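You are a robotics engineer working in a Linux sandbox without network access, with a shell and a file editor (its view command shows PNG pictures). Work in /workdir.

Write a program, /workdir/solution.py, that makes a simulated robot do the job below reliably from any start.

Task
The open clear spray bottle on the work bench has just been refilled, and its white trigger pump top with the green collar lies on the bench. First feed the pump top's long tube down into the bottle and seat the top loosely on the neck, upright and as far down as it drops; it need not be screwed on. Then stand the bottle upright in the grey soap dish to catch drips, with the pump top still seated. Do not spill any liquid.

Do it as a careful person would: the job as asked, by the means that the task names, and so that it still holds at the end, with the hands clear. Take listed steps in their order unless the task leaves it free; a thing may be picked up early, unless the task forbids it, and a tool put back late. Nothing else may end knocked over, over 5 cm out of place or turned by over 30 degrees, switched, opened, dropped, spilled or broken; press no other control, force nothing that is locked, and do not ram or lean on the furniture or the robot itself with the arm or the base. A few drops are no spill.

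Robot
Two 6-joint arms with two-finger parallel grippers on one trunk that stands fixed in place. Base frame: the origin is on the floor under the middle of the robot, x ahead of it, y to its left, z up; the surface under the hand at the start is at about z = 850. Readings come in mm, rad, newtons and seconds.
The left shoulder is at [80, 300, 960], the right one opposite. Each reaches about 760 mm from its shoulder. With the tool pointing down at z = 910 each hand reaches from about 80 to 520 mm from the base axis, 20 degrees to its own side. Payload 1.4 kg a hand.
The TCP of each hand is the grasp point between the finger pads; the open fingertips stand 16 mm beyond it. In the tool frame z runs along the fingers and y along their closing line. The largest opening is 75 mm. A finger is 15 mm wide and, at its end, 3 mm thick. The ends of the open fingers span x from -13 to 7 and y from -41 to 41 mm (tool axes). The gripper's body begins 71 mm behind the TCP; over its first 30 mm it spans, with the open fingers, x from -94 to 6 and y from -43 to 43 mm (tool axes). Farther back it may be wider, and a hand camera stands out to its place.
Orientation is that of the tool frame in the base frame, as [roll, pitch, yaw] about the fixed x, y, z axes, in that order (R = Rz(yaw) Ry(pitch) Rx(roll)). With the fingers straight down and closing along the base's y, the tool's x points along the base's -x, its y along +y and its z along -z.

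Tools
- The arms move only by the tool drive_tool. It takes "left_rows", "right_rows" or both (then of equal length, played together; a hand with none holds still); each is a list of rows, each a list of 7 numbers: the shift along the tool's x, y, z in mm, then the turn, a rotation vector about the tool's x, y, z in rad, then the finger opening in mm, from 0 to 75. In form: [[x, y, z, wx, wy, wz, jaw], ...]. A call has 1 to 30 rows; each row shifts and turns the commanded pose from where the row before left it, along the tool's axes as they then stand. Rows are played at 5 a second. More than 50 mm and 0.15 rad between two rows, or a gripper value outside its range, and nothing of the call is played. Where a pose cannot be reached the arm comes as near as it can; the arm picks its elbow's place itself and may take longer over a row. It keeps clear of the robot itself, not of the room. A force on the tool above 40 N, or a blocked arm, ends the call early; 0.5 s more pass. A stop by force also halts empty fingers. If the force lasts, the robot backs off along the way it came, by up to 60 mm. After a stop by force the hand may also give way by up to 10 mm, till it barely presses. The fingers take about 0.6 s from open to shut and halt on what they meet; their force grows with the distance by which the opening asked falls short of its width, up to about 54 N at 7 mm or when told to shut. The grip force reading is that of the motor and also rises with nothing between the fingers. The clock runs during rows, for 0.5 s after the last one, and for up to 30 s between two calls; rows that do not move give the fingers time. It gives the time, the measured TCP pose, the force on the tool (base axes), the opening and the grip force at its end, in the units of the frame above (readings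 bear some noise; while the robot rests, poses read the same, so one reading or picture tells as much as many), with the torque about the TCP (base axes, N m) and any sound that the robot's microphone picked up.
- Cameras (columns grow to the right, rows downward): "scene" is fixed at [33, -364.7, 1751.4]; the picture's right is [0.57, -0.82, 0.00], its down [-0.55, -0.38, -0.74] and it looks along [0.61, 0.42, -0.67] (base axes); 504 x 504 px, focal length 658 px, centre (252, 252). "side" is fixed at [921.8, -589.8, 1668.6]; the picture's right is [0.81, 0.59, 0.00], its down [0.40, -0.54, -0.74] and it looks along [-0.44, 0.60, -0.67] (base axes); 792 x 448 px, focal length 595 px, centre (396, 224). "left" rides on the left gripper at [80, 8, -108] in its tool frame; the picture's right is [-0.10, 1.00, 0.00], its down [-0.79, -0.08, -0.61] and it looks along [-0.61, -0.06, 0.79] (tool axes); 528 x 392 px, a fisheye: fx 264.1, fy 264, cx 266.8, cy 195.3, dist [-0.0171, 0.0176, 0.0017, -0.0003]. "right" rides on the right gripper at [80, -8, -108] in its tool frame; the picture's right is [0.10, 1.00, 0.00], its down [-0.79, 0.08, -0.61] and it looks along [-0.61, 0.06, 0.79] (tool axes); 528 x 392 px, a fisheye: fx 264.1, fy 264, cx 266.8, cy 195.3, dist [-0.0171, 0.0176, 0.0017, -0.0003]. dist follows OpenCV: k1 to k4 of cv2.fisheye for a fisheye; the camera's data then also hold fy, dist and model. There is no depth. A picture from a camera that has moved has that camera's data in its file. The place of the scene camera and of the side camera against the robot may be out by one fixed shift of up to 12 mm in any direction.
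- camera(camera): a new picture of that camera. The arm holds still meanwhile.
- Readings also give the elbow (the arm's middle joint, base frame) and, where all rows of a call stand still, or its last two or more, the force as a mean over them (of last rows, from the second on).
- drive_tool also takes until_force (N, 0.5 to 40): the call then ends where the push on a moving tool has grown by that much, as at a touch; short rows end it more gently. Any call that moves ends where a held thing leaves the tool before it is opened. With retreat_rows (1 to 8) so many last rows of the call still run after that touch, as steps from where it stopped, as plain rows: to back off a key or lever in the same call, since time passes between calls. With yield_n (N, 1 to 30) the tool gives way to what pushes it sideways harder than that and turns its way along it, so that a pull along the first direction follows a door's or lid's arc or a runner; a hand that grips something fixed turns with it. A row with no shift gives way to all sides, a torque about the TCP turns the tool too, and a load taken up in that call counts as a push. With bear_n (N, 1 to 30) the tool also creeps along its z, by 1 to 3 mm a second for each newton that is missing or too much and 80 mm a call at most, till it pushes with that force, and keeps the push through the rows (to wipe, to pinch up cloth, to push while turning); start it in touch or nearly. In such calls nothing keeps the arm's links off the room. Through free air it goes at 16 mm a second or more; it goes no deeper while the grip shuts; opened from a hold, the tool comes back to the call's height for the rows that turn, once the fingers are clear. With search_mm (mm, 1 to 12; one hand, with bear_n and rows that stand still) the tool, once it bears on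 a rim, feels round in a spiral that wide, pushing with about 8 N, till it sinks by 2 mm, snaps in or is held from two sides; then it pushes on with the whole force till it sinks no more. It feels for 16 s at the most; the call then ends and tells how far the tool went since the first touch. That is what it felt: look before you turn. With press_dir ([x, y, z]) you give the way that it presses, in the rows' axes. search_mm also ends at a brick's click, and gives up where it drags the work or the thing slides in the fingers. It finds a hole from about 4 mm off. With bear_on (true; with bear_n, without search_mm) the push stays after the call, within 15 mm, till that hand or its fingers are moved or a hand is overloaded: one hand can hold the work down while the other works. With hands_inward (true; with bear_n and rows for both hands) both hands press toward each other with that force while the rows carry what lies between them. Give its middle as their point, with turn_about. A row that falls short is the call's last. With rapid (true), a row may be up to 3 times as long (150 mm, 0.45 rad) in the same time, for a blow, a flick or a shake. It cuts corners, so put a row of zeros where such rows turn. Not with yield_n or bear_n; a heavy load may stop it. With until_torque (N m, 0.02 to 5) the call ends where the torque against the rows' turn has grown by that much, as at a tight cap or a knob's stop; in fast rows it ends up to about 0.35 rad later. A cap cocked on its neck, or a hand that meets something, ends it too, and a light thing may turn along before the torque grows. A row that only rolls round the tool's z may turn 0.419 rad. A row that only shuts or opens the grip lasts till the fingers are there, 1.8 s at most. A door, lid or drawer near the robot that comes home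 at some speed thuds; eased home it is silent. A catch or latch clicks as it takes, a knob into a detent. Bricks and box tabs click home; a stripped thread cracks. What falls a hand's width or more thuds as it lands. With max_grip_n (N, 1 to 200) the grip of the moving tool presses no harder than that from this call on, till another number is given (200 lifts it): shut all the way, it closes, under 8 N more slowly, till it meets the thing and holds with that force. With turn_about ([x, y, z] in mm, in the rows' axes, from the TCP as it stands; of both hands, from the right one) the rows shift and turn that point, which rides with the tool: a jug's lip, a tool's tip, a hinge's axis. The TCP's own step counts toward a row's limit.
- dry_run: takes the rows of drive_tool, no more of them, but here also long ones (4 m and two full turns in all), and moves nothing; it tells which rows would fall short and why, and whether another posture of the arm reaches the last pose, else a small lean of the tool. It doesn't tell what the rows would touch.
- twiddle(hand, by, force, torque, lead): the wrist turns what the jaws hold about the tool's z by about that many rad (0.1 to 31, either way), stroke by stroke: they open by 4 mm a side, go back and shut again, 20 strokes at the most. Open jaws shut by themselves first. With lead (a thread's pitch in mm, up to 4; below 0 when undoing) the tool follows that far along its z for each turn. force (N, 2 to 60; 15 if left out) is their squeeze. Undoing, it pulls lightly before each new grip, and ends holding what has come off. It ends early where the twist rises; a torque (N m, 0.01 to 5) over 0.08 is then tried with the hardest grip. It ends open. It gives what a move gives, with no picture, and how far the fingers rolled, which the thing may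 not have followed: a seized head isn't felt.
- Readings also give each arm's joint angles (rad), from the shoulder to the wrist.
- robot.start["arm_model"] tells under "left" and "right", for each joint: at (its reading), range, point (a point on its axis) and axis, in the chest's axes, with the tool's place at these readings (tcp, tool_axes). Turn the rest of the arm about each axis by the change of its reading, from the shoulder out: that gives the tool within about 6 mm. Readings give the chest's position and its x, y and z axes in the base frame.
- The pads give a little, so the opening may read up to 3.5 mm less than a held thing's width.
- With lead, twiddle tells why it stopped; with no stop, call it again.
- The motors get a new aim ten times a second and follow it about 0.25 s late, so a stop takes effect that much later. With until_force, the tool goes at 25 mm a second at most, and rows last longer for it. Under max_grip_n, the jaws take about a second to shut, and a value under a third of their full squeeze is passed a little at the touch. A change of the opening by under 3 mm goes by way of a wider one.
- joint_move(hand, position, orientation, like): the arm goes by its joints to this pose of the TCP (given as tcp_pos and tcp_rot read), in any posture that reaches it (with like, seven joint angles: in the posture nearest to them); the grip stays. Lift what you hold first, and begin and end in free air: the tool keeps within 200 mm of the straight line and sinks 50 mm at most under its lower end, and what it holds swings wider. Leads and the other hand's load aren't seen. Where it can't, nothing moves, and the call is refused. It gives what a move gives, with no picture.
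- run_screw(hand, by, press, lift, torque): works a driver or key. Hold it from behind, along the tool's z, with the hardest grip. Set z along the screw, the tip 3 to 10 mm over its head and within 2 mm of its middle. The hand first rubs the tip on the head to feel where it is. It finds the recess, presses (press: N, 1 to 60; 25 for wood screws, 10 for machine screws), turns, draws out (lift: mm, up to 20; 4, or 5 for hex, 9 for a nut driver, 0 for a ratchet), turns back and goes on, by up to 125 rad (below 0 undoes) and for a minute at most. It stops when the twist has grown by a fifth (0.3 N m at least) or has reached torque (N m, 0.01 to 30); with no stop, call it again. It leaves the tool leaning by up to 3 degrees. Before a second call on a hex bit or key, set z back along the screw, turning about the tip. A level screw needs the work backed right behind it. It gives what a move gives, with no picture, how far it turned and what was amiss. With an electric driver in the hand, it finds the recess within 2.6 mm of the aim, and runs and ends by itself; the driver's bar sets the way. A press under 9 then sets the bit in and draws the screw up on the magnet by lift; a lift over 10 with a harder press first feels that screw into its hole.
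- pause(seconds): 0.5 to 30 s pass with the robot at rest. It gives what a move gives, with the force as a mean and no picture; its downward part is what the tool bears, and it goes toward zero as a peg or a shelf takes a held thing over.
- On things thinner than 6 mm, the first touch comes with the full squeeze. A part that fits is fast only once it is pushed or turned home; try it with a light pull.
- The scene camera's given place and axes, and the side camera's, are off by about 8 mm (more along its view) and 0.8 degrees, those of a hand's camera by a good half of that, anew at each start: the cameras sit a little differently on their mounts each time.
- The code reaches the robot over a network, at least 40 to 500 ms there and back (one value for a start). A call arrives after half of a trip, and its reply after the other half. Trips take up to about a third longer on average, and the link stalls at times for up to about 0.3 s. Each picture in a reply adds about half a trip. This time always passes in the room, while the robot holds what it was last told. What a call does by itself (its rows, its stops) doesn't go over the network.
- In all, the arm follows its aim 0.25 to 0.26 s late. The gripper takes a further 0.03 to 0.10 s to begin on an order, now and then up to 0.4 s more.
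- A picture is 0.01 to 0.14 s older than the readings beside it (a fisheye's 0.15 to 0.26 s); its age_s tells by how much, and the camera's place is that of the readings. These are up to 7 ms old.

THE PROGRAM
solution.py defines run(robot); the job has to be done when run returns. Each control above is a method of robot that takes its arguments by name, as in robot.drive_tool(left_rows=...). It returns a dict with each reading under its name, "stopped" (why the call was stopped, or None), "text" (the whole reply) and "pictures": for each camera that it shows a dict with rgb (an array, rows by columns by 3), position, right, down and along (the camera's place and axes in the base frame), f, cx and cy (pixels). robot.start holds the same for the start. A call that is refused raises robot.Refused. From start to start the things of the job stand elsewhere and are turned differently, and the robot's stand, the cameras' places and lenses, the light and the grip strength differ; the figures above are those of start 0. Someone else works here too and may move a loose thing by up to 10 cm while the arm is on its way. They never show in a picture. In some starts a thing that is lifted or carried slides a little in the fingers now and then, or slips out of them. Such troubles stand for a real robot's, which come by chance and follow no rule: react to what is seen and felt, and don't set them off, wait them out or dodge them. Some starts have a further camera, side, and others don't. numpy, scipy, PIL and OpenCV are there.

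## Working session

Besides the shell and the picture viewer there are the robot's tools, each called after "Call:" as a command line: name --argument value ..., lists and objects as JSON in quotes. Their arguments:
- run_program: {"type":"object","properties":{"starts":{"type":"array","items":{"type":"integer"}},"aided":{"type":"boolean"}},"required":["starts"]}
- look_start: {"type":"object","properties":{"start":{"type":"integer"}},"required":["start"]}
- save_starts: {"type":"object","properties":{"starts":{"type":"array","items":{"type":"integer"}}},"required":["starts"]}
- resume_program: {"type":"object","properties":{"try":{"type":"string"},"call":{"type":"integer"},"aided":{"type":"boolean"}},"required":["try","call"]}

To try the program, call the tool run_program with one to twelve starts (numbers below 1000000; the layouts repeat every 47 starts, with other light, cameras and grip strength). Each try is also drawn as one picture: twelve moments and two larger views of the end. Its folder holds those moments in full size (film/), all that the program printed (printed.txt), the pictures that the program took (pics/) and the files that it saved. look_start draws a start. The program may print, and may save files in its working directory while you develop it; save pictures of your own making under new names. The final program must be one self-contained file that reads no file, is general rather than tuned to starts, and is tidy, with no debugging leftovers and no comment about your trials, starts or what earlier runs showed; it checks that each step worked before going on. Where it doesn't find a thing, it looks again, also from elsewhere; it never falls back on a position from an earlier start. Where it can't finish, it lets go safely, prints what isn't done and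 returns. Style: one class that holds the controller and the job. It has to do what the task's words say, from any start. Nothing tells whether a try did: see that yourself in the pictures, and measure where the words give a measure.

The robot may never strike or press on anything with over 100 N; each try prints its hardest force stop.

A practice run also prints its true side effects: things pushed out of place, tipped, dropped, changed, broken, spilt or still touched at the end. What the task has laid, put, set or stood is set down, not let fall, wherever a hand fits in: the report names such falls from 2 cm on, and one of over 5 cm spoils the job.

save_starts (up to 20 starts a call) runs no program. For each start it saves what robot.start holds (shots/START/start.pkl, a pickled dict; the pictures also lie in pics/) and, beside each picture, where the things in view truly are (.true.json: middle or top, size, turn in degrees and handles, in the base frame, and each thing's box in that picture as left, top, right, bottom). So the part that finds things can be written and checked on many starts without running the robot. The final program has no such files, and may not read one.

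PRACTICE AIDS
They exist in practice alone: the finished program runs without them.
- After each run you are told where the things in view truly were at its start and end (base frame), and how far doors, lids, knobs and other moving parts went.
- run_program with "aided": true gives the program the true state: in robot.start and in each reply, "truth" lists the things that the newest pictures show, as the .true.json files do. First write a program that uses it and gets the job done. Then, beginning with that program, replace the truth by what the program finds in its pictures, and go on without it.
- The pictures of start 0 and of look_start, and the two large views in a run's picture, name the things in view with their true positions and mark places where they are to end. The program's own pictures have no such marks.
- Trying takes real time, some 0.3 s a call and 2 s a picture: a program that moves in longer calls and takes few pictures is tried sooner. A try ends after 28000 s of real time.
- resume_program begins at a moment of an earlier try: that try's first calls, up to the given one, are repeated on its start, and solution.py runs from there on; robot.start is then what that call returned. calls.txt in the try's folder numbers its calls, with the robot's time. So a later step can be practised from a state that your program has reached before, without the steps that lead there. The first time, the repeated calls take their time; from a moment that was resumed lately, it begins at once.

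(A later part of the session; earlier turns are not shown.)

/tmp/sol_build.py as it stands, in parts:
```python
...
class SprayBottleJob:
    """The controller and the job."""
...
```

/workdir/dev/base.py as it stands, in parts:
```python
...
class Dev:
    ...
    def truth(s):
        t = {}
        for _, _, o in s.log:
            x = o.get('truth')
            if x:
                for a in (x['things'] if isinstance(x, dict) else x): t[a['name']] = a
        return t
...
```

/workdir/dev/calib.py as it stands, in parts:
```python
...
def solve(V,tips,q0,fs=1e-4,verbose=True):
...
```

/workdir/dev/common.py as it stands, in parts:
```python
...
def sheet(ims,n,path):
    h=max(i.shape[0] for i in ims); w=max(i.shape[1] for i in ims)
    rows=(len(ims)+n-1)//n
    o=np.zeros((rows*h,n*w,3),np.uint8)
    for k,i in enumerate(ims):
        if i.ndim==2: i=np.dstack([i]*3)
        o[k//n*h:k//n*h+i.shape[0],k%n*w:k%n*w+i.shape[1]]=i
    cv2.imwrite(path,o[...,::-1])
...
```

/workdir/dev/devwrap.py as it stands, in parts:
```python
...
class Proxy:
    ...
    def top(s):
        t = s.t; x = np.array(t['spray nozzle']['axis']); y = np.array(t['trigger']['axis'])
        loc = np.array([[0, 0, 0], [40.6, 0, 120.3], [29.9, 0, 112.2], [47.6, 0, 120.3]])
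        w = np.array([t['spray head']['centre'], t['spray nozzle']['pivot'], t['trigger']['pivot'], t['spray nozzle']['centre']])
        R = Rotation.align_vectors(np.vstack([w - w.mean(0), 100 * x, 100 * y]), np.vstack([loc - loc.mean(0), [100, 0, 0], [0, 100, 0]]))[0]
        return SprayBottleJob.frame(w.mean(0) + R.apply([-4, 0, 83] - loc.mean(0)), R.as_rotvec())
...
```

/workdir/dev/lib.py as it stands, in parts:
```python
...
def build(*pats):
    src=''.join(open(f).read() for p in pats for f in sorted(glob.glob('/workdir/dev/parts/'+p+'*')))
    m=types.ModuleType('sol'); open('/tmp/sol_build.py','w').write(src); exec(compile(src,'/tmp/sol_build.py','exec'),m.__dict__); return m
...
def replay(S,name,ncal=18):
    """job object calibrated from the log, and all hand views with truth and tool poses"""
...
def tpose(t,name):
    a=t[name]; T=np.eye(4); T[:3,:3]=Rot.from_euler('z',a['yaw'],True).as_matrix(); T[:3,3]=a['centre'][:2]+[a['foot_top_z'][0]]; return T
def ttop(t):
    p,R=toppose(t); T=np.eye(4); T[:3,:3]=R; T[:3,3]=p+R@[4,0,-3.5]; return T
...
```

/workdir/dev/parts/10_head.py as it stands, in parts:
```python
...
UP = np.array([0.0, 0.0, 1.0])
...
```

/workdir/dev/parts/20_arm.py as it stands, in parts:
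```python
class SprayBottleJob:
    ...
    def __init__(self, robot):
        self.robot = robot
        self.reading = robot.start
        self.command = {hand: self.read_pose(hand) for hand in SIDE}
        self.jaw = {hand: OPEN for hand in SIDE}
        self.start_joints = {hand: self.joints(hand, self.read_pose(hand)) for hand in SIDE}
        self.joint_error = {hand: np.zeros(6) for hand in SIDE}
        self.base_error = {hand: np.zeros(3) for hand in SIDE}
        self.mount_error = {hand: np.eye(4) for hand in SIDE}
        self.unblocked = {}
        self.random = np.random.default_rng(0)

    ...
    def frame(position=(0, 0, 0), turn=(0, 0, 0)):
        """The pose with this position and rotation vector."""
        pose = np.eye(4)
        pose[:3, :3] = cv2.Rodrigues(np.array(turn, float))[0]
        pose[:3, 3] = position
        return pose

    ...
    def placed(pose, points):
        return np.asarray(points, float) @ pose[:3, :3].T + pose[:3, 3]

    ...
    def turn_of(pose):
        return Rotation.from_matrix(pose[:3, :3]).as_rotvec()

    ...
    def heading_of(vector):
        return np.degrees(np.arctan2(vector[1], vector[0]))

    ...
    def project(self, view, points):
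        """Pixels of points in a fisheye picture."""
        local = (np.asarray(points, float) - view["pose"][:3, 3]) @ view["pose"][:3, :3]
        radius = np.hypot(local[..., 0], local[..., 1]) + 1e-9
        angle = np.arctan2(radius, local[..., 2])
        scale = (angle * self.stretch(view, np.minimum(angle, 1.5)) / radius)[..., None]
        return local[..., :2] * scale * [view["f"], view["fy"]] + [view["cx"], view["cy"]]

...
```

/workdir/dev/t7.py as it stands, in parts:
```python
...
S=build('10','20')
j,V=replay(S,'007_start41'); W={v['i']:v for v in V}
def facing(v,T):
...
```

View /workdir/dev/a.png

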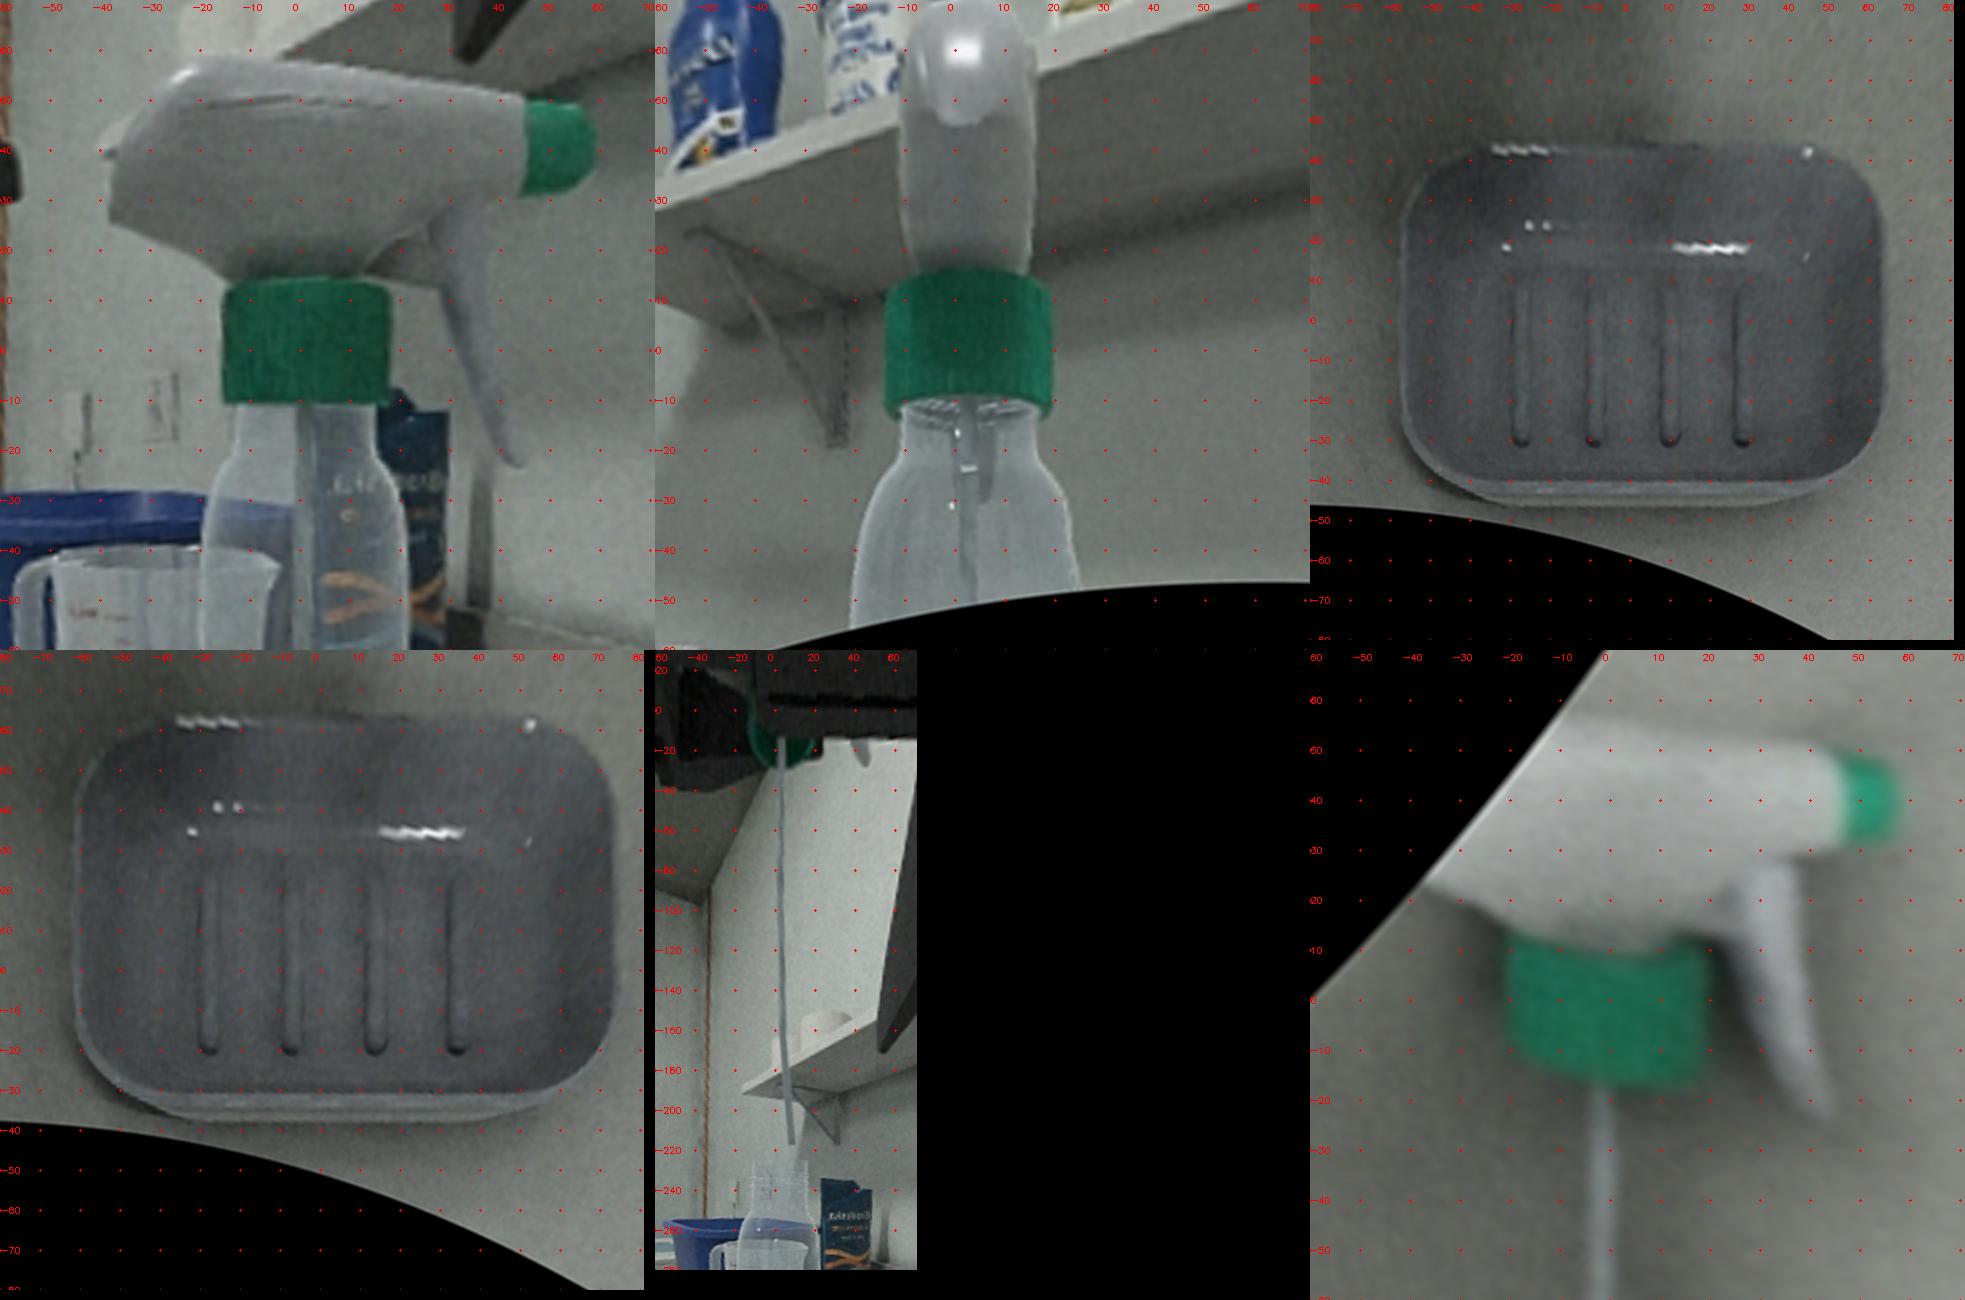

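```bash
cd /workdir/dev; python3 - <<'E'
s=open('parts/10_head.py').read().rstrip('\n')+'\n'
open('parts/10_head.py','w').write(s)
E
cat > parts/12_shapes.py <<'E'

# Each part is a stack of rings: height, half length, half width, squareness, shift along x.
# The head and the nozzle are stacked along the pump top's x, the others along z. The
# pump top's origin is the middle of its collar, with the nozzle toward +x.
RINGS = {
    "body": [(0, 35, 19, 3, 0), (5, 39, 22, 3, 0), (40, 44, 25, 3, 0), (80, 47, 26, 3, 0),
             (110, 45.5, 25.5, 3, 0), (130, 41.5, 24.5, 2.8, 0), (145, 33, 23, 2.4, 0),
             (160, 21.3, 21.3, 2, 0)],
    "neck": [(160, 21.3, 21.3, 2, 0), (180, 22, 22, 2, 0), (195, 21, 21, 2, 0),
             (205, 18.3, 18.3, 2, 0), (213, 13.5, 13.5, 2, 0), (238, 13.7, 13.7, 2, 0)],
    "dish": [(0, 50, 32, 4, 0), (8, 55, 37, 4, 0), (24, 60.5, 42.5, 4.3, 0)],
    "collar": [(-11.5, 16.8, 16.8, 2, 0), (10, 16.8, 16.8, 2, 0), (12.5, 15, 15, 2, 0)],
    "tube": [(-217, 2, 2, 2, 5), (-170, 2, 2, 2, 2), (-110, 2, 2, 2, 0.3), (-28, 2, 2, 2, 0)],
    "head": [(-39, 4, 6, 2.5, 30), (-32, 12, 10, 3, 37), (-21, 19, 12.5, 3, 39),
             (0, 22, 13, 3, 35.5), (15, 19, 12.5, 3, 36), (28, 13, 11, 3, 40),
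             (43, 10, 9.5, 3, 40.5)],
    "nozzle": [(43.5, 9, 9, 3, 40.8), (54, 8.5, 8.5, 3, 40.8), (57.5, 5, 5, 2.5, 40.8)]}
PARTS = {"bottle": ["body", "neck"], "dish": ["dish"], "top": ["collar", "tube", "head", "nozzle"]}
GREEN_PARTS = ["collar", "nozzle"]

# For a first search: points of each thing, the map that they are looked up in, and a weight.
CIRCLE = np.array([(np.cos(a), np.sin(a), 0) for a in np.arange(8) * np.pi / 4])
PROBES = {
    "bottle": [(np.outer([135, 160, 180, 200, 225], UP), "bluish", 1),
               (CIRCLE * 22 + 8 * UP, "blue", 1)],
    "dish": [(CIRCLE * 30 + 15 * UP, "bluish", 1), (CIRCLE * 30 + 15 * UP, "blue", -1),
             (CIRCLE * 90 + 15 * UP, "bluish", -0.7)],
    "collar": [(np.vstack([np.eye(3), -np.eye(3)]) * 9, "greenish", 1)],
    "top": [(np.outer(np.arange(-200, -30, 20), UP), "thin", 2), ([(52, 0, 41)], "spot", 0.7),
            ([(-25, 0, 38), (0, 0, 45), (28, 0, 40)], "pale", 0.7)]}


E
cat > parts/30_see.py <<'E'

    # -------------------------------------------------------------- perception

    @staticmethod
    def surface(part):
        """A grid of points and normals on a part."""
        rings = np.array(RINGS[part], float)
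        lids = rings[[0, -1]] * [1, 0.7, 0.7, 1, 1]
        rings = np.vstack([lids[:part != "neck"], rings, lids[1:1 + (part not in ("body", "tube"))]])
        run = np.r_[0, np.cumsum(np.ceil(np.hypot(*np.diff(rings[:, :2], axis=0).T) / 1.5))]
        height, length, width, square, shift = (
            np.interp(np.arange(run[-1] + 1), run, values)[:, None] for values in rings.T)
        angle = np.linspace(0, 2 * np.pi, 17 if part == "tube" else 81)
        radius = (abs(np.cos(angle)) ** square + abs(np.sin(angle)) ** square) ** (-1 / square)
        points = np.stack([shift + length * radius * np.cos(angle),
                           width * radius * np.sin(angle), height + 0 * angle], axis=-1)
        normals = np.cross(np.gradient(points, axis=1), np.gradient(points, axis=0))
        grid = np.stack([points, normals / np.linalg.norm(normals, axis=-1, keepdims=True)], 2)
        return grid[..., ::-1] if part in ("head", "nozzle") else grid

    def maps(self, view):
        """Colour evidence. Bottle, tube and dish are all a little bluer than bench and walls."""
        if "maps" not in view:
            unblocked = self.unblocked[view["hand"]] > 0
            colour = cv2.GaussianBlur(np.float32(view["rgb"]), (0, 0), 0.8)
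            colour /= np.median(colour[unblocked], axis=0)
            red, green, blue = np.log(colour + 0.2).transpose(2, 0, 1)
            tint = blue - (red + green) / 2
            greenness = np.minimum(green - red, 2.5 * (green - blue))
            ridge = cv2.morphologyEx(tint, cv2.MORPH_TOPHAT, np.ones((13, 13)))
            dark = np.uint8((colour.max(2) < 0.35) & (greenness < 0.1) & (tint < 0.06))
            view["maps"] = {
                "tint": tint, "green": greenness / 5,
                "free": np.float32(unblocked & (cv2.dilate(dark, np.ones((3, 3))) == 0)),
                "pale": np.clip(tint / 0.03, 0, 1),
                "bluish": np.clip((tint - 0.02) / 0.03, 0, 1) * (tint < 0.45),
                "blue": np.clip((tint - 0.13) / 0.05, 0, 1) * (tint < 0.45),
                "thin": cv2.dilate(np.clip((ridge - 0.025) / 0.025, 0, 1), np.ones((7, 7))),
                "greenish": np.clip((greenness - 0.1) / 0.15, 0, 1) * (tint > -0.05)}
            view["maps"]["spot"] = cv2.dilate(view["maps"]["greenish"], np.ones((9, 9)))
        return view["maps"]

    def sample(self, view, name, pixels):
        """A map's values at pixels; zero outside the picture."""
        return ndimage.map_coordinates(self.maps(view)[name], [pixels[..., 1], pixels[..., 0]],
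                                       order=1)

    def rate(self, probes, views, places, turns):
        """How well the colours at a thing's probes fit, for many places or many turns."""
        rating = 0
        for points, name, weight in PROBES[probes]:
            points = np.asarray(points, float) @ np.swapaxes(turns, -1, -2) + places[..., None, :]
            hits, seen = 0, 0
            for view in views:
                pixels = self.project(view, points)
                free = self.sample(view, "free", pixels)
                hits, seen = hits + free * self.sample(view, name, pixels), seen + free
            rating += weight * hits.mean(-1) / np.maximum(seen.mean(-1), 2)
        return rating

    def outline(self, part, view, pose):
        """Points on a part's silhouette in a picture: in its own axes, as pixels, and inward."""
        grid = self.surfaces[part]
        eye = self.placed(np.linalg.inv(pose), view["pose"][:3, 3])
        facing = ((eye - grid[:, :, 0]) * grid[:, :, 1]).sum(-1)
        found = []
        for cells, values in ((grid, facing), (grid.swapaxes(0, 1), facing.T)):
            flips = values[:-1] * values[1:] < 0
            before, after = values[:-1][flips, None, None], values[1:][flips, None, None]
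            found.append((cells[:-1][flips] * after - cells[1:][flips] * before) / (after - before))
        points, normals = np.concatenate(found).swapaxes(0, 1)
        pixels = self.project(view, self.placed(pose, points))
        inward = self.project(view, self.placed(pose, points - 0.1 * normals)) - pixels
        inward /= np.linalg.norm(inward, axis=1, keepdims=True)
        _, keep = np.unique((pixels - 2 * inward) // 3 @ [1, 4096], return_index=True)
        return points[keep], pixels[keep], inward[keep]

    def edge_profiles(self, part, view, pixels, inward, offsets):
        """From 0 to 1, how clearly the part's colour begins at each offset from its outline."""
        where = pixels[:, None] + inward[:, None] * offsets[:, None]
        name = "green" if part in GREEN_PARTS else "tint"
        rise = np.gradient(self.sample(view, name, where), offsets, axis=1)
        strength = np.maximum(rise, 0) / np.hypot(ndimage.maximum_filter1d(rise, 9), 0.008)
        if part in GREEN_PARTS:
            where = where + 3 * inward[:, None]
        free = self.sample(view, "free", where)
        return strength * free, free

    def fit(self, parts, views, start, spread, blur=1.2):
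        """The pose near start at which the parts' outlines best follow the colour edges.

        spread gives the doubt about start (mm and degrees, its own axes), blur the doubt
        about each camera's aim (pixels). Returns the pose and each part's match, 0 to 1.
        """
        scale = np.r_[spread[:3], np.radians(spread[3:])]
        size = 6 + 2 * len(views)
        guess, doubt, pose = np.zeros(size), np.eye(size), start
        for reach in (45, 15, 6):
            offsets = np.arange(-reach, reach + 0.1, 0.5)
            profiles, slopes, owners = [], [], []
            for index, view in enumerate(views):
                aim = slice(6 + 2 * index, 8 + 2 * index)
                for part in parts:
                    points, pixels, inward = self.outline(part, view, pose)
                    slope = np.zeros((len(points), size))
                    slope[:, aim] = inward * blur
                    for axis, nudge in enumerate(np.diag(scale) / 100):
                        moved = self.placed(pose, points + nudge[:3] + np.cross(nudge[3:], points))
                        slope[:, axis] = 100 * ((self.project(view, moved) - pixels) * inward).sum(1)
                    profiles.append(self.edge_profiles(part, view, pixels + guess[aim] * blur,
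                                                       inward, offsets))
                    slopes.append(slope)
                    owners += [part] * len(points)
            (strength, free), slope = np.concatenate(profiles, axis=1), np.concatenate(slopes)
            step = self.best_step(strength, offsets, slope, guess, doubt * (reach / 45) ** 2)
            guess += step
            pose = pose @ self.frame(*(step[:6] * scale).reshape(2, 3))
        near = np.abs(offsets - (slope @ step)[:, None]) < 0.8
        strength, free, owners = (strength * near).max(1), (free * near).max(1), np.array(owners)
        return pose, {part: strength[owners == part].sum() / (free[owners == part].sum() + 3)
                      for part in parts}

    def best_step(self, strength, offsets, slope, guess, doubt):
        """The step that lays most outline points on edges: a narrowing search, then a polish."""
        useful = strength.max(1) > 0.1
        strength, slope, step = strength[useful] ** 2, slope[useful], np.zeros(len(guess))
        if len(slope) < 5:
            return step
        for _ in range(10):
            steps = self.random.multivariate_normal(step, doubt, 300, method="cholesky")
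            shifts = steps @ slope.T
            width = max(np.median(shifts.std(0)) / 2, 0.5)
            table = ndimage.gaussian_filter1d(strength, 2 * width) * np.hypot(1, width)
            table[:, [0, -1]] = 0
            cells = np.clip(2 * (shifts - offsets[0]) + 0.5, 0, len(offsets) - 1).astype(int)
            merit = table[np.arange(len(table)), cells].sum(1) - ((guess + steps) ** 2).sum(1)
            best = steps[np.argsort(merit)[-40:]]
            doubt = 0.8 * (best - step).T @ (best - step) / 40 + 0.1 * doubt
            step = best.mean(0)
        for width in (2.5, 2, 1.5, 1.5, 1.2, 1.2):
            pull = strength ** 2 * np.exp(-0.5 * ((offsets - (slope @ step)[:, None]) / width) ** 2)
            mass = pull.sum(1) + 1e-9
            weighted = slope.T * mass / (mass + 1)
            step = np.linalg.solve(weighted @ slope + 2 * np.eye(len(step)),
                                   weighted @ (pull @ offsets / mass) - 2 * guess)
        return step

    def search(self, thing, views, low, high):
        """The best pose and match of a thing whose origin lies between two corners."""
        places = np.mgrid[tuple(slice(a, b + 1, 9.0) for a, b in zip(low, high))].reshape(3, -1).T
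        if thing == "top":
            green = sum(self.sample(view, "spot", self.project(view, places)) for view in views)
            places = places[green >= min(1.5, green.max())][:50000]
        rating = self.rate("collar" if thing == "top" else thing, views, places, np.eye(3))
        best = (None, 0.0)
        for _ in range(4):
            place = places[rating.argmax()]
            if rating.max() < 0.3 or best[1] > 0.7:
                break
            rating[np.linalg.norm(places - place, axis=1) < 45] = 0
            if thing == "top":
                turns = Rotation.random(40000, self.random)
                turn = turns[int(self.rate(thing, views, place, turns.as_matrix()).argmax())]
                starts, spread = [self.frame(place, turn.as_rotvec())], (5, 5, 5, 4, 4, 15)
            else:
                starts = [self.frame(place, UP * np.radians(yaw)) for yaw in (0, 45, 90, 135)]
                spread = (10, 10, 1.5, 0, 0, 15)
            for start in starts:
                pose, match = self.fit(PARTS[thing], views, start, spread)
                best = max(best, (pose, self.overall(match)), key=lambda found: found[1])
        return best

    @staticmethod
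    def overall(match):
        return np.mean([value for part, value in match.items() if part not in ("head", "nozzle")])
E
sed -i 's/        self.random = np.random.default_rng(0)/        self.random = np.random.default_rng(0)\n        self.surfaces = {part: self.surface(part) for part in RINGS}/' parts/20_arm.py
cat >> lib.py <<'E'
def draw(j,v,items,s=1):
    im=cv2.resize(v['rgb'],None,fx=s,fy=s,interpolation=cv2.INTER_CUBIC)
    for parts,T in items:
        if T is None: continue
        for p in parts:
            for u in j.outline(p,v,T)[1]: cv2.circle(im,tuple(np.int32((u+.5)*s)),0 if s<2 else 1,(255,0,0),-1)
    return np.ascontiguousarray(im[::-1,::-1])
def err(j,T,G,sym=False):
    if T is None: return None
    d=T[:3,3]-G[:3,3]; r=np.degrees(j.turn_of(np.linalg.inv(G)@T))
    if sym: r=np.array([0,0,(j.heading_of(T[:3,0])-j.heading_of(G[:3,0])+90)%180-90])
    return ' '.join('%5.1f'%x for x in np.r_[d,r[2:] if sym else r])
def tr(t): return {'bottle':tpose(t,'spray bottle'),'dish':tpose(t,'soap dish'),'top':ttop(t)}
E
cat > t8.py <<'E'
from lib import *
import time
S=build('1','2','3'); ims=[]
for name in ['007_start41','007_start88']+['006_start%d'%s for s in (0,7,19,27,8,18,41,45)]:
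    j,V=replay(S,name); W=[v for v in V if v['i'] in ((24,25,27,28) if name[2]=='7' else (22,23,31,32))]
    G=tr(W[-1]['t']); it=[]; o=name
    for th in ('bottle','dish','top'):
        t=time.time(); T,q=j.search(th,W,(250,-600,850+15*(th=='top')),(900,550,850+300*(th=='top'))); it.append((S.PARTS[th],T))
        o+=' | %s %.2f %s %.1fs'%(th,q,err(j,T,G[th],th!='top'),time.time()-t)
    print(o); ims.append(draw(j,W[1],it)[100:])
sheet(ims,4,'a.png')
E
time python3 t8.py
```

```text
007_start41 | bottle 0.69  -0.2   0.1   1.8   0.9 1.3s | dish 0.76  -1.5  -0.6  -1.5  -1.3 0.3s | top 0.83  -0.9   0.8   0.6  -0.2  -0.0  -1.3 0.5s
007_start88 | bottle 0.68   2.1   1.4   0.5   7.4 1.3s | dish 0.78  -0.7  -1.3  -2.4  -1.1 0.3s | top 0.66  -3.2   1.7   2.5 -18.6  39.5  23.0 1.6s
006_start0 | bottle 0.73  -1.6   1.6   0.2   4.9 0.4s | dish 0.66  -2.5   3.1  -1.1  -4.2 0.7s | top 0.84   1.2   0.5  -1.1  -0.6   0.6  -2.2 0.5s
006_start7 | bottle 0.79   0.6  -0.0  -0.0  -3.1 0.4s | dish 0.70   7.7   0.2  -2.9  -1.1 0.3s | top 0.85   0.6  -0.2  -1.6  -0.2  -0.1  -1.3 0.5s
006_start19 | bottle 0.75  -2.3  -0.7  -0.3  -0.3 0.4s | dish 0.73   1.3   1.6  -2.3   1.8 0.2s | top 0.84   0.2  -1.2  -3.1  -0.0   0.0  -0.9 0.5s
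006_start27 | bottle 0.63  -1.4  -0.2   1.7  -0.2 1.5s | dish 0.76   0.7   0.3  -1.7  -1.1 0.3s | top 0.56   0.6  -0.2  -1.6 -74.1  31.4 128.6 1.7s
006_start8 | bottle 0.68   3.0  -0.3   0.4   0.9 1.4s | dish 0.75   1.3   0.9  -1.8  -0.2 0.3s | top 0.59  -0.5  -2.2   0.1 -20.5  37.1  21.4 1.6s
006_start18 | bottle 0.74   6.6  -0.8  -2.4  -0.7 0.5s | dish 0.76  -1.2  -2.1  -0.4   0.5 0.3s | top 0.66  -4.2   4.9   6.3   7.9   0.9 -135.3 1.7s
006_start41 | bottle 0.68  -0.0   0.2   2.8   1.9 1.2s | dish 0.74  -1.2  -0.3  -1.5  -1.2 0.3s | top 0.84  -0.3   0.6   0.7  -0.2   0.1  -0.7 0.5s
006_start45 | bottle 0.77   0.3  -0.8  -0.8  -0.3 0.6s | dish 0.60  -6.4   1.1  -1.8   3.0 0.7s | top 0.77   1.9  -3.0  -2.3  -5.8  11.3  22.0 0.5s
real	0m23.477s
user	0m39.333s
sys	0m0.652s
```

```bash
cd /workdir/dev; cat > t9.py <<'E'
from lib import *
S=build('1','2','3'); ims=[]
for name in ['007_start88']+['006_start%d'%s for s in (27,18)]:
    j,V=replay(S,name); W=[v for v in V if v['i'] in ((24,25,27,28) if name[2]=='7' else (22,23,31,32))]
    G=tr(W[-1]['t']); T,q=j.search('top',W,(250,-600,865),(900,550,1150))
    print([j.rate('top',W,X[:3,3],X[None,:3,:3]) for X in (T,G['top'])], j.fit(S.PARTS['top'],W,G['top'],(5,5,5,4,4,15))[1], j.fit(S.PARTS['top'],W,T,(5,5,5,4,4,15))[1])
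    ims+=[draw(j,v,[(S.PARTS['top'],T)])[140:] for v in W]
    ims+=[np.uint8(255*np.dstack([j.maps(v)[k]*j.maps(v)['free'] for k in('thin','spot','pale')]))[::-1,::-1][140:] for v in W]
sheet(ims,4,'a.png')
E
time python3 t9.py
```

```text
[array([2.71], dtype=float32), array([2.63], dtype=float32)] {'collar': np.float32(0.8647341), 'tube': np.float32(0.7852557), 'head': np.float32(0.5261992), 'nozzle': np.float32(0.25585207)} {'collar': np.float32(0.71602374), 'tube': np.float32(0.6422333), 'head': np.float32(0.3866656), 'nozzle': np.float32(0.3221105)}
[array([2.35], dtype=float32), array([2.31], dtype=float32)] {'collar': np.float32(0.73955333), 'tube': np.float32(0.57619095), 'head': np.float32(0.40790427), 'nozzle': np.float32(0.4585749)} {'collar': np.float32(0.70568264), 'tube': np.float32(0.38803837), 'head': np.float32(0.3483381), 'nozzle': np.float32(0.15488093)}
[array([2.17], dtype=float32), array([2.76], dtype=float32)] {'collar': np.float32(0.7814004), 'tube': np.float32(0.7017358), 'head': np.float32(0.45443627), 'nozzle': np.float32(0.27202666)} {'collar': np.float32(0.7260083), 'tube': np.float32(0.43849918), 'head': np.float32(0.3268471), 'nozzle': np.float32(0.3102664)}
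real	0m6.761s
user	0m9.765s
sys	0m0.380s
```

View /workdir/dev/a.png

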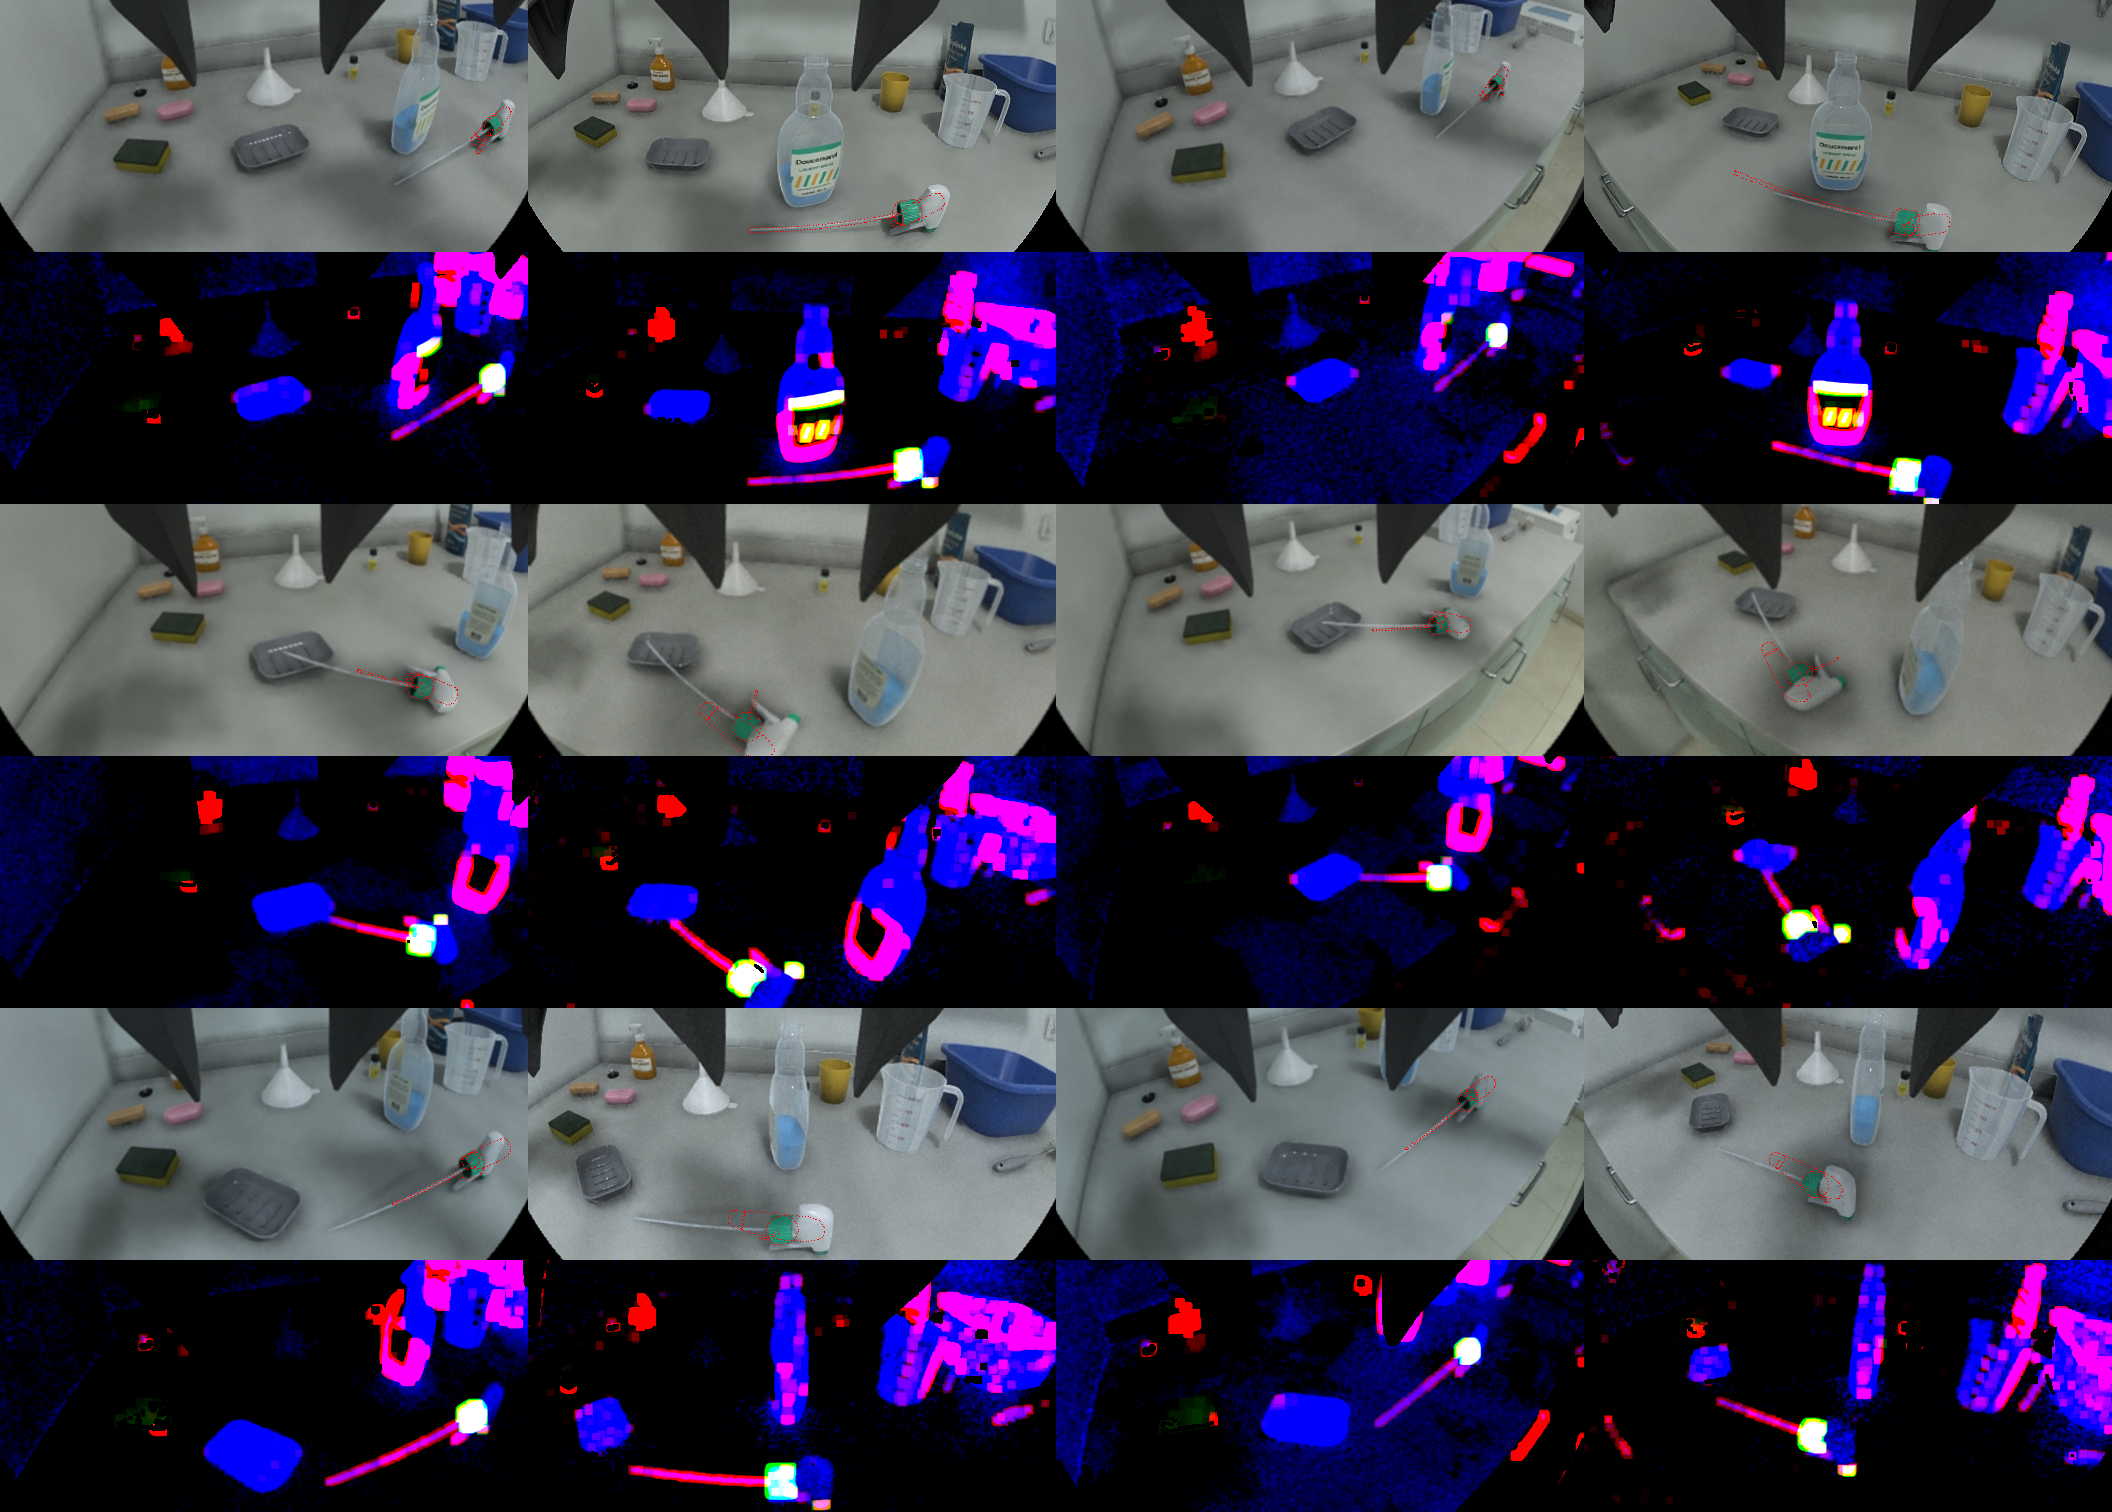

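```bash
cd /workdir/dev; cat > shapefit.py <<'E'
from lib import *
import sys
S=build('1','2','3'); 
names=sys.argv[2:] or ['007_start41','007_start88']+['006_start%d'%s for s in (0,7,19,27,8,18,41,45)]
th=sys.argv[1]; D=[]
nm={'bottle':['spray bottle'],'dish':['soap dish'],'top':['spray head','trigger','spray nozzle']}[th]
for name in names:
    j,V=replay(S,name)
    for n,v in enumerate(V):
        if n>20 and not all(x in v['fresh'] for x in nm): continue
        if th=='bottle' and v['t']['spray bottle']['tilt']>0: continue
        T=tr(v['t'])[th]; d=np.linalg.norm(T[:3,3]-v['pose'][:3,3])
        if d>(520 if th!='top' else 400) or (name[:3]=='007' and 80<v['i']<160): continue
        P,m=j.fit(S.PARTS[th],[v],T,(2,2,2,.2,.2,.2) if th!='top' else (2,2,2,1,1,1),blur=0.01)
        if max(m.values())>0.55: D.append((j,v,P,{k:x>0.4 for k,x in m.items()}))
print(len(D))
parts=S.PARTS[th]; R0={p:np.array(S.RINGS[p],float) for p in parts}
idx=[]
for p in parts:
    for r in range(len(R0[p])):
        if p in('neck','collar','tube','nozzle'): idx+=[(p,r,(1,2),1.)]
        else: idx+=[(p,r,(1,),2.),(p,r,(2,),2.),(p,r,(3,),.4)]
        if r in(0,len(R0[p])-1): idx+=[(p,r,(0,),1.)]
        if p in('head','nozzle') or (p=='tube' and r<3): idx+=[(p,r,(4,),2.)]
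x=np.zeros(len(idx)); off=np.arange(-6,6.1,.5)
from scipy.spatial import cKDTree
def surf(x):
    for p in parts: S.RINGS[p]=R0[p].copy()
    for (p,r,c,s),a in zip(idx,x): S.RINGS[p][r,list(c)]+=a*s
    return {p:S.SprayBottleJob.surface(p) for p in parts}
for it in range(3):
    alt=[surf(x+0.3*e) for e in np.eye(len(x))]; base=surf(x); H=np.eye(len(x))*5; g=-x*5; tot=[]
    for j,v,P,ok in D:
        A=[];B=[];rr=[];ww=[]
        for p in parts:
            if not ok[p]: continue
            j.surfaces=base; pts,px,inw=j.outline(p,v,P); st,fr=j.edge_profiles(p,v,px,inw,off)
            pull=st**4*np.exp(-.5*(off/2.5)**2); m=pull.sum(1)+1e-9; rr.append(pull@off/m); ww.append(m/(m+1))
            a=np.zeros((len(px),len(x)))
            for k,sf in enumerate(alt):
                if idx[k][0]!=p: continue
                j.surfaces=sf; _,p2,i2=j.outline(p,v,P); n=cKDTree(np.c_[p2,i2*6]).query(np.c_[px,inw*6])[1]
                a[:,k]=((p2[n]-px)*(inw+i2[n])/2).sum(1)/0.3
            A.append(a); W=j.placed(P,pts); B.append(np.stack([((j.project(v,W+e)-px)*inw).sum(1) for e in np.eye(3)*2]+[((j.project(v,W+np.cross(e,W-P[:3,3]))-px)*inw).sum(1) for e in np.eye(3)*.006],1))
        A,B,r,w=map(np.concatenate,(A,B,rr,ww)); Wm=np.diag(w)-(w[:,None]*B)@np.linalg.solve(B.T@(w[:,None]*B)+np.eye(6)*3,(w[:,None]*B).T)
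        H+=A.T@Wm@A; g+=A.T@Wm@r; tot.append(np.sqrt(r@Wm@r/w.sum()))
    x+=np.linalg.solve(H,g); print(np.mean(tot))
surf(x)
for p in parts: print(p,[tuple(float(round(a,1)) for a in r) for r in S.RINGS[p]])
E
(time python3 shapefit.py dish; time python3 shapefit.py top) > o1.txt 2>&1 & time python3 shapefit.py bottle; wait; cat o1.txt
```

```text
76
0.9976944621611823
0.9123549310607992
0.8901543537828477
body [(-0.2, 33.6, 19.6, 3.0, 0.0), (5.0, 36.3, 20.5, 3.2, 0.0), (40.0, 42.8, 20.8, 3.5, 0.0), (80.0, 47.2, 22.9, 3.4, 0.0), (110.0, 45.8, 26.0, 2.8, 0.0), (130.0, 42.8, 25.4, 2.7, 0.0), (145.0, 34.8, 23.6, 2.4, 0.0), (160.3, 22.5, 20.9, 2.0, 0.0)]
neck [(159.9, 22.0, 22.0, 2.0, 0.0), (180.0, 22.3, 22.3, 2.0, 0.0), (195.0, 21.0, 21.0, 2.0, 0.0), (205.0, 17.8, 17.8, 2.0, 0.0), (213.0, 13.6, 13.6, 2.0, 0.0), (234.8, 14.3, 14.3, 2.0, 0.0)]
59
0.8412630861004022
0.7240747379439918
0.6853027626282179
dish [(0.7, 45.9, 28.4, 4.0, 0.0), (8.0, 52.9, 35.6, 4.3, 0.0), (22.2, 61.1, 44.1, 4.5, 0.0)]

real	0m5.346s
user	0m4.626s
sys	0m0.614s
93
0.8761518520782022
0.7757049890024766
0.773930038752724
collar [(-10.5, 16.9, 16.9, 2.0, 0.0), (10.0, 16.7, 16.7, 2.0, 0.0), (11.8, 15.8, 15.8, 2.0, 0.0)]
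tube [(-215.9, 2.9, 2.9, 2.0, 6.1), (-170.0, 3.1, 3.1, 2.0, 2.4), (-110.0, 2.2, 2.2, 2.0, -0.1), (-28.1, 2.0, 2.0, 2.0, 0.0)]
head [(-39.5, 5.3, 5.9, 2.5, 30.8), (-32.0, 13.5, 9.5, 3.2, 37.1), (-21.0, 20.4, 11.8, 3.3, 37.6), (0.0, 24.0, 12.2, 3.2, 32.9), (15.0, 18.9, 11.8, 3.0, 35.6), (28.0, 14.0, 10.7, 3.2, 38.9), (47.7, 8.0, 10.5, 2.9, 41.4)]
nozzle [(45.7, 8.5, 8.5, 3.0, 41.3), (54.0, 7.7, 7.7, 3.0, 40.3), (57.0, 4.3, 4.3, 2.5, 40.5)]

real	0m17.623s
user	0m23.692s
sys	0m0.495s
real	0m15.908s
user	0m14.235s
sys	0m0.690s
```

```bash
cd /workdir/dev; cat > t9.py <<'E'
from lib import *
S=build('1','2','3'); ims=[];im2=[]
for name in ['007_start41','007_start88']+['006_start%d'%s for s in (0,7,19,27,8,18,45)]:
    j,V=replay(S,name); V=V[:18] if name[2]=='7' else V
    X,Y=np.mgrid[900:150:-5,550:-600:-5]; P=np.stack([X,Y,850+0*X],-1); C=[];T=[]
    for v in V:
        u=j.project(v,P); f=j.sample(v,'free',u)>0.99
        c=cv2.remap(v['rgb'],np.float32(u),None,1).astype(float); c[~f]=np.nan; C.append(c)
        t=np.stack([j.sample(v,'tint',u),j.sample(v,'green',u)*5,j.sample(v,'tint',u)],-1); t[~f]=np.nan; T.append(t)
    ims.append(np.vstack([np.uint8(np.nan_to_num(np.nanmedian(C,0))),np.uint8(np.clip(np.nan_to_num(128+1500*np.nanmedian(T,0)),0,255))]))
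sheet([cv2.resize(i,None,fx=1.6,fy=1.6) for i in ims],5,'a.png')
for s in starts():
    if s<47:
        t={}
        for c in ('scene','side','left','right'):
            try: t.update(truth(s,c))
            except: pass
        g=lambda n:'%4d %4d %4d'%(*t[n]['centre'][:2],t[n]['yaw']) if n in t else ' '*14
        try: c='%4d %4d'%tuple(ttop(t)[:2,3])
        except: c=' '*9
        d=[a for n,a in t.items() if 'drawer' in n]
        print('%2d'%s,c,'|',g('spray bottle'),'|',g('soap dish'),'|',g('measuring jug'),'|',[int(a['handles'][0][0]) for a in d][:1])
E
time python3 t9.py 2>/dev/null
```

```text
 0  511 -283 |  735 -159 -121 |  735    2  143 |  754 -520 -120 | [356]
 1  441 -233 |  642 -220 -152 |  664   85 -161 |  684 -470 -120 | [306]
 2  436 -233 |  649 -130   81 |  606   39  -76 |  679 -470 -120 | [306]
 3  486 -133 |  625  -91 -170 |  633   68  -22 |  728 -370 -120 | [406]
 5  514 -233 |  591 -196  -71 |  570   83  108 |  756 -470 -120 | [356]
 6  498 -134 |  584 -107 -132 |  625  131   -9 |  740 -372 -120 | [306]
 7  548 -241 |  699 -133  120 |  661   36    8 |  790 -478 -120 | [356]
 8  498 -175 |  610 -149  160 |  596  113  -94 |  740 -413 -120 | [306]
 9  462 -133 |  677 -113  -21 |  580   87  143 |  705 -370 -120 | [406]
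10           |  549  -92  -37 |  634  133  123 |  690 -412 -120 | [256]
11  495 -233 |  749 -145 -168 |  567  117  152 |                | [406]
12  548 -124 |  736 -121   79 |  747  166  -82 |  790 -362 -120 | [356]
13           |  613 -195  153 |  582   97  173 |                | [356]
14           |  704 -111  -80 |  547  207   71 |  702 -420 -120 | [356]
16  498 -315 |  593 -274   61 |  551    1  -61 |                | [306]
17  509 -233 |  723  -72   42 |  713  130  155 |  751 -470 -120 | [356]
18  448 -128 |  636 -122   17 |  508  174   50 |  690 -365 -120 | [256]
19  548 -181 |  716  -68  -57 |  691   99  -98 |  790 -418 -120 | [356]
20  498 -190 |  592  -38  161 |  595  123  -35 |  740 -427 -120 | [306]
21  426 -233 |  671  -75 -174 |  567  103  146 |  669 -470 -120 | [306]
22  550 -233 |  630 -109  -64 |  694  128  106 |  793 -470 -120 | [506]
23           |  579   67   73 |  732   14  -27 |  736 -370 -120 | [406]
24  548 -226 |  642  -28   65 |  642  159  -49 |  790 -463 -120 | [356]
25           |  667 -117   93 |  682  119  155 |                | [356]
26  477 -233 |  597 -120  156 |  607   95  -76 |  719 -470 -120 | [356]
27  475  -85 |  532 -254   29 |  595   87  103 |                | [356]
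28  470 -133 |  694    3  140 |  574  189   55 |  713 -370 -120 | [406]
29           |  659  -97 -129 |  768  160   42 |  723 -420 -120 | [456]
31  498 -193 |  746  -58  168 |  643  204   -4 |                | [306]
32  461 -133 |  701  -36   11 |  723  104   50 |  703 -370 -120 | [406]
33  498 -202 |  703 -180  -14 |  642  192   -9 |                | [306]
34  457 -133 |  546  -99  -47 |  713   55  112 |  699 -370 -120 | [306]
35  448 -135 |  679  -86  -13 |  648  169   -1 |  690 -373 -120 | [256]
36  498 -181 |  572 -137   64 |  700  113   85 |  740 -419 -120 | [306]
37  498 -192 |  718 -122 -165 |  686   74  147 |                | [306]
38  423 -283 |  674 -128  -50 |  502   97  131 |  665 -520 -120 | [306]
39           |  625  -88   80 |  646  120  -34 |  696 -420 -120 | [306]
40  548 -178 |  690  -29  158 |  625  111  -76 |  790 -415 -120 | [356]
41  448 -272 |  531 -138  -69 |  587  108  -78 |  690 -510 -120 | [256]
42  498 -209 |  589  -29 -131 |  630  128   51 |                | [306]
43  490 -183 |  621  -15 -165 |  691  114 -160 |  733 -420 -120 | [456]
45           |  583  -66 -143 |  750 -160  -50 |                | [306]
46  448 -188 |  633 -156   55 |  640   79 -155 |  690 -426 -120 | [256]
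real	0m6.190s
user	0m5.906s
sys	0m0.410s
```

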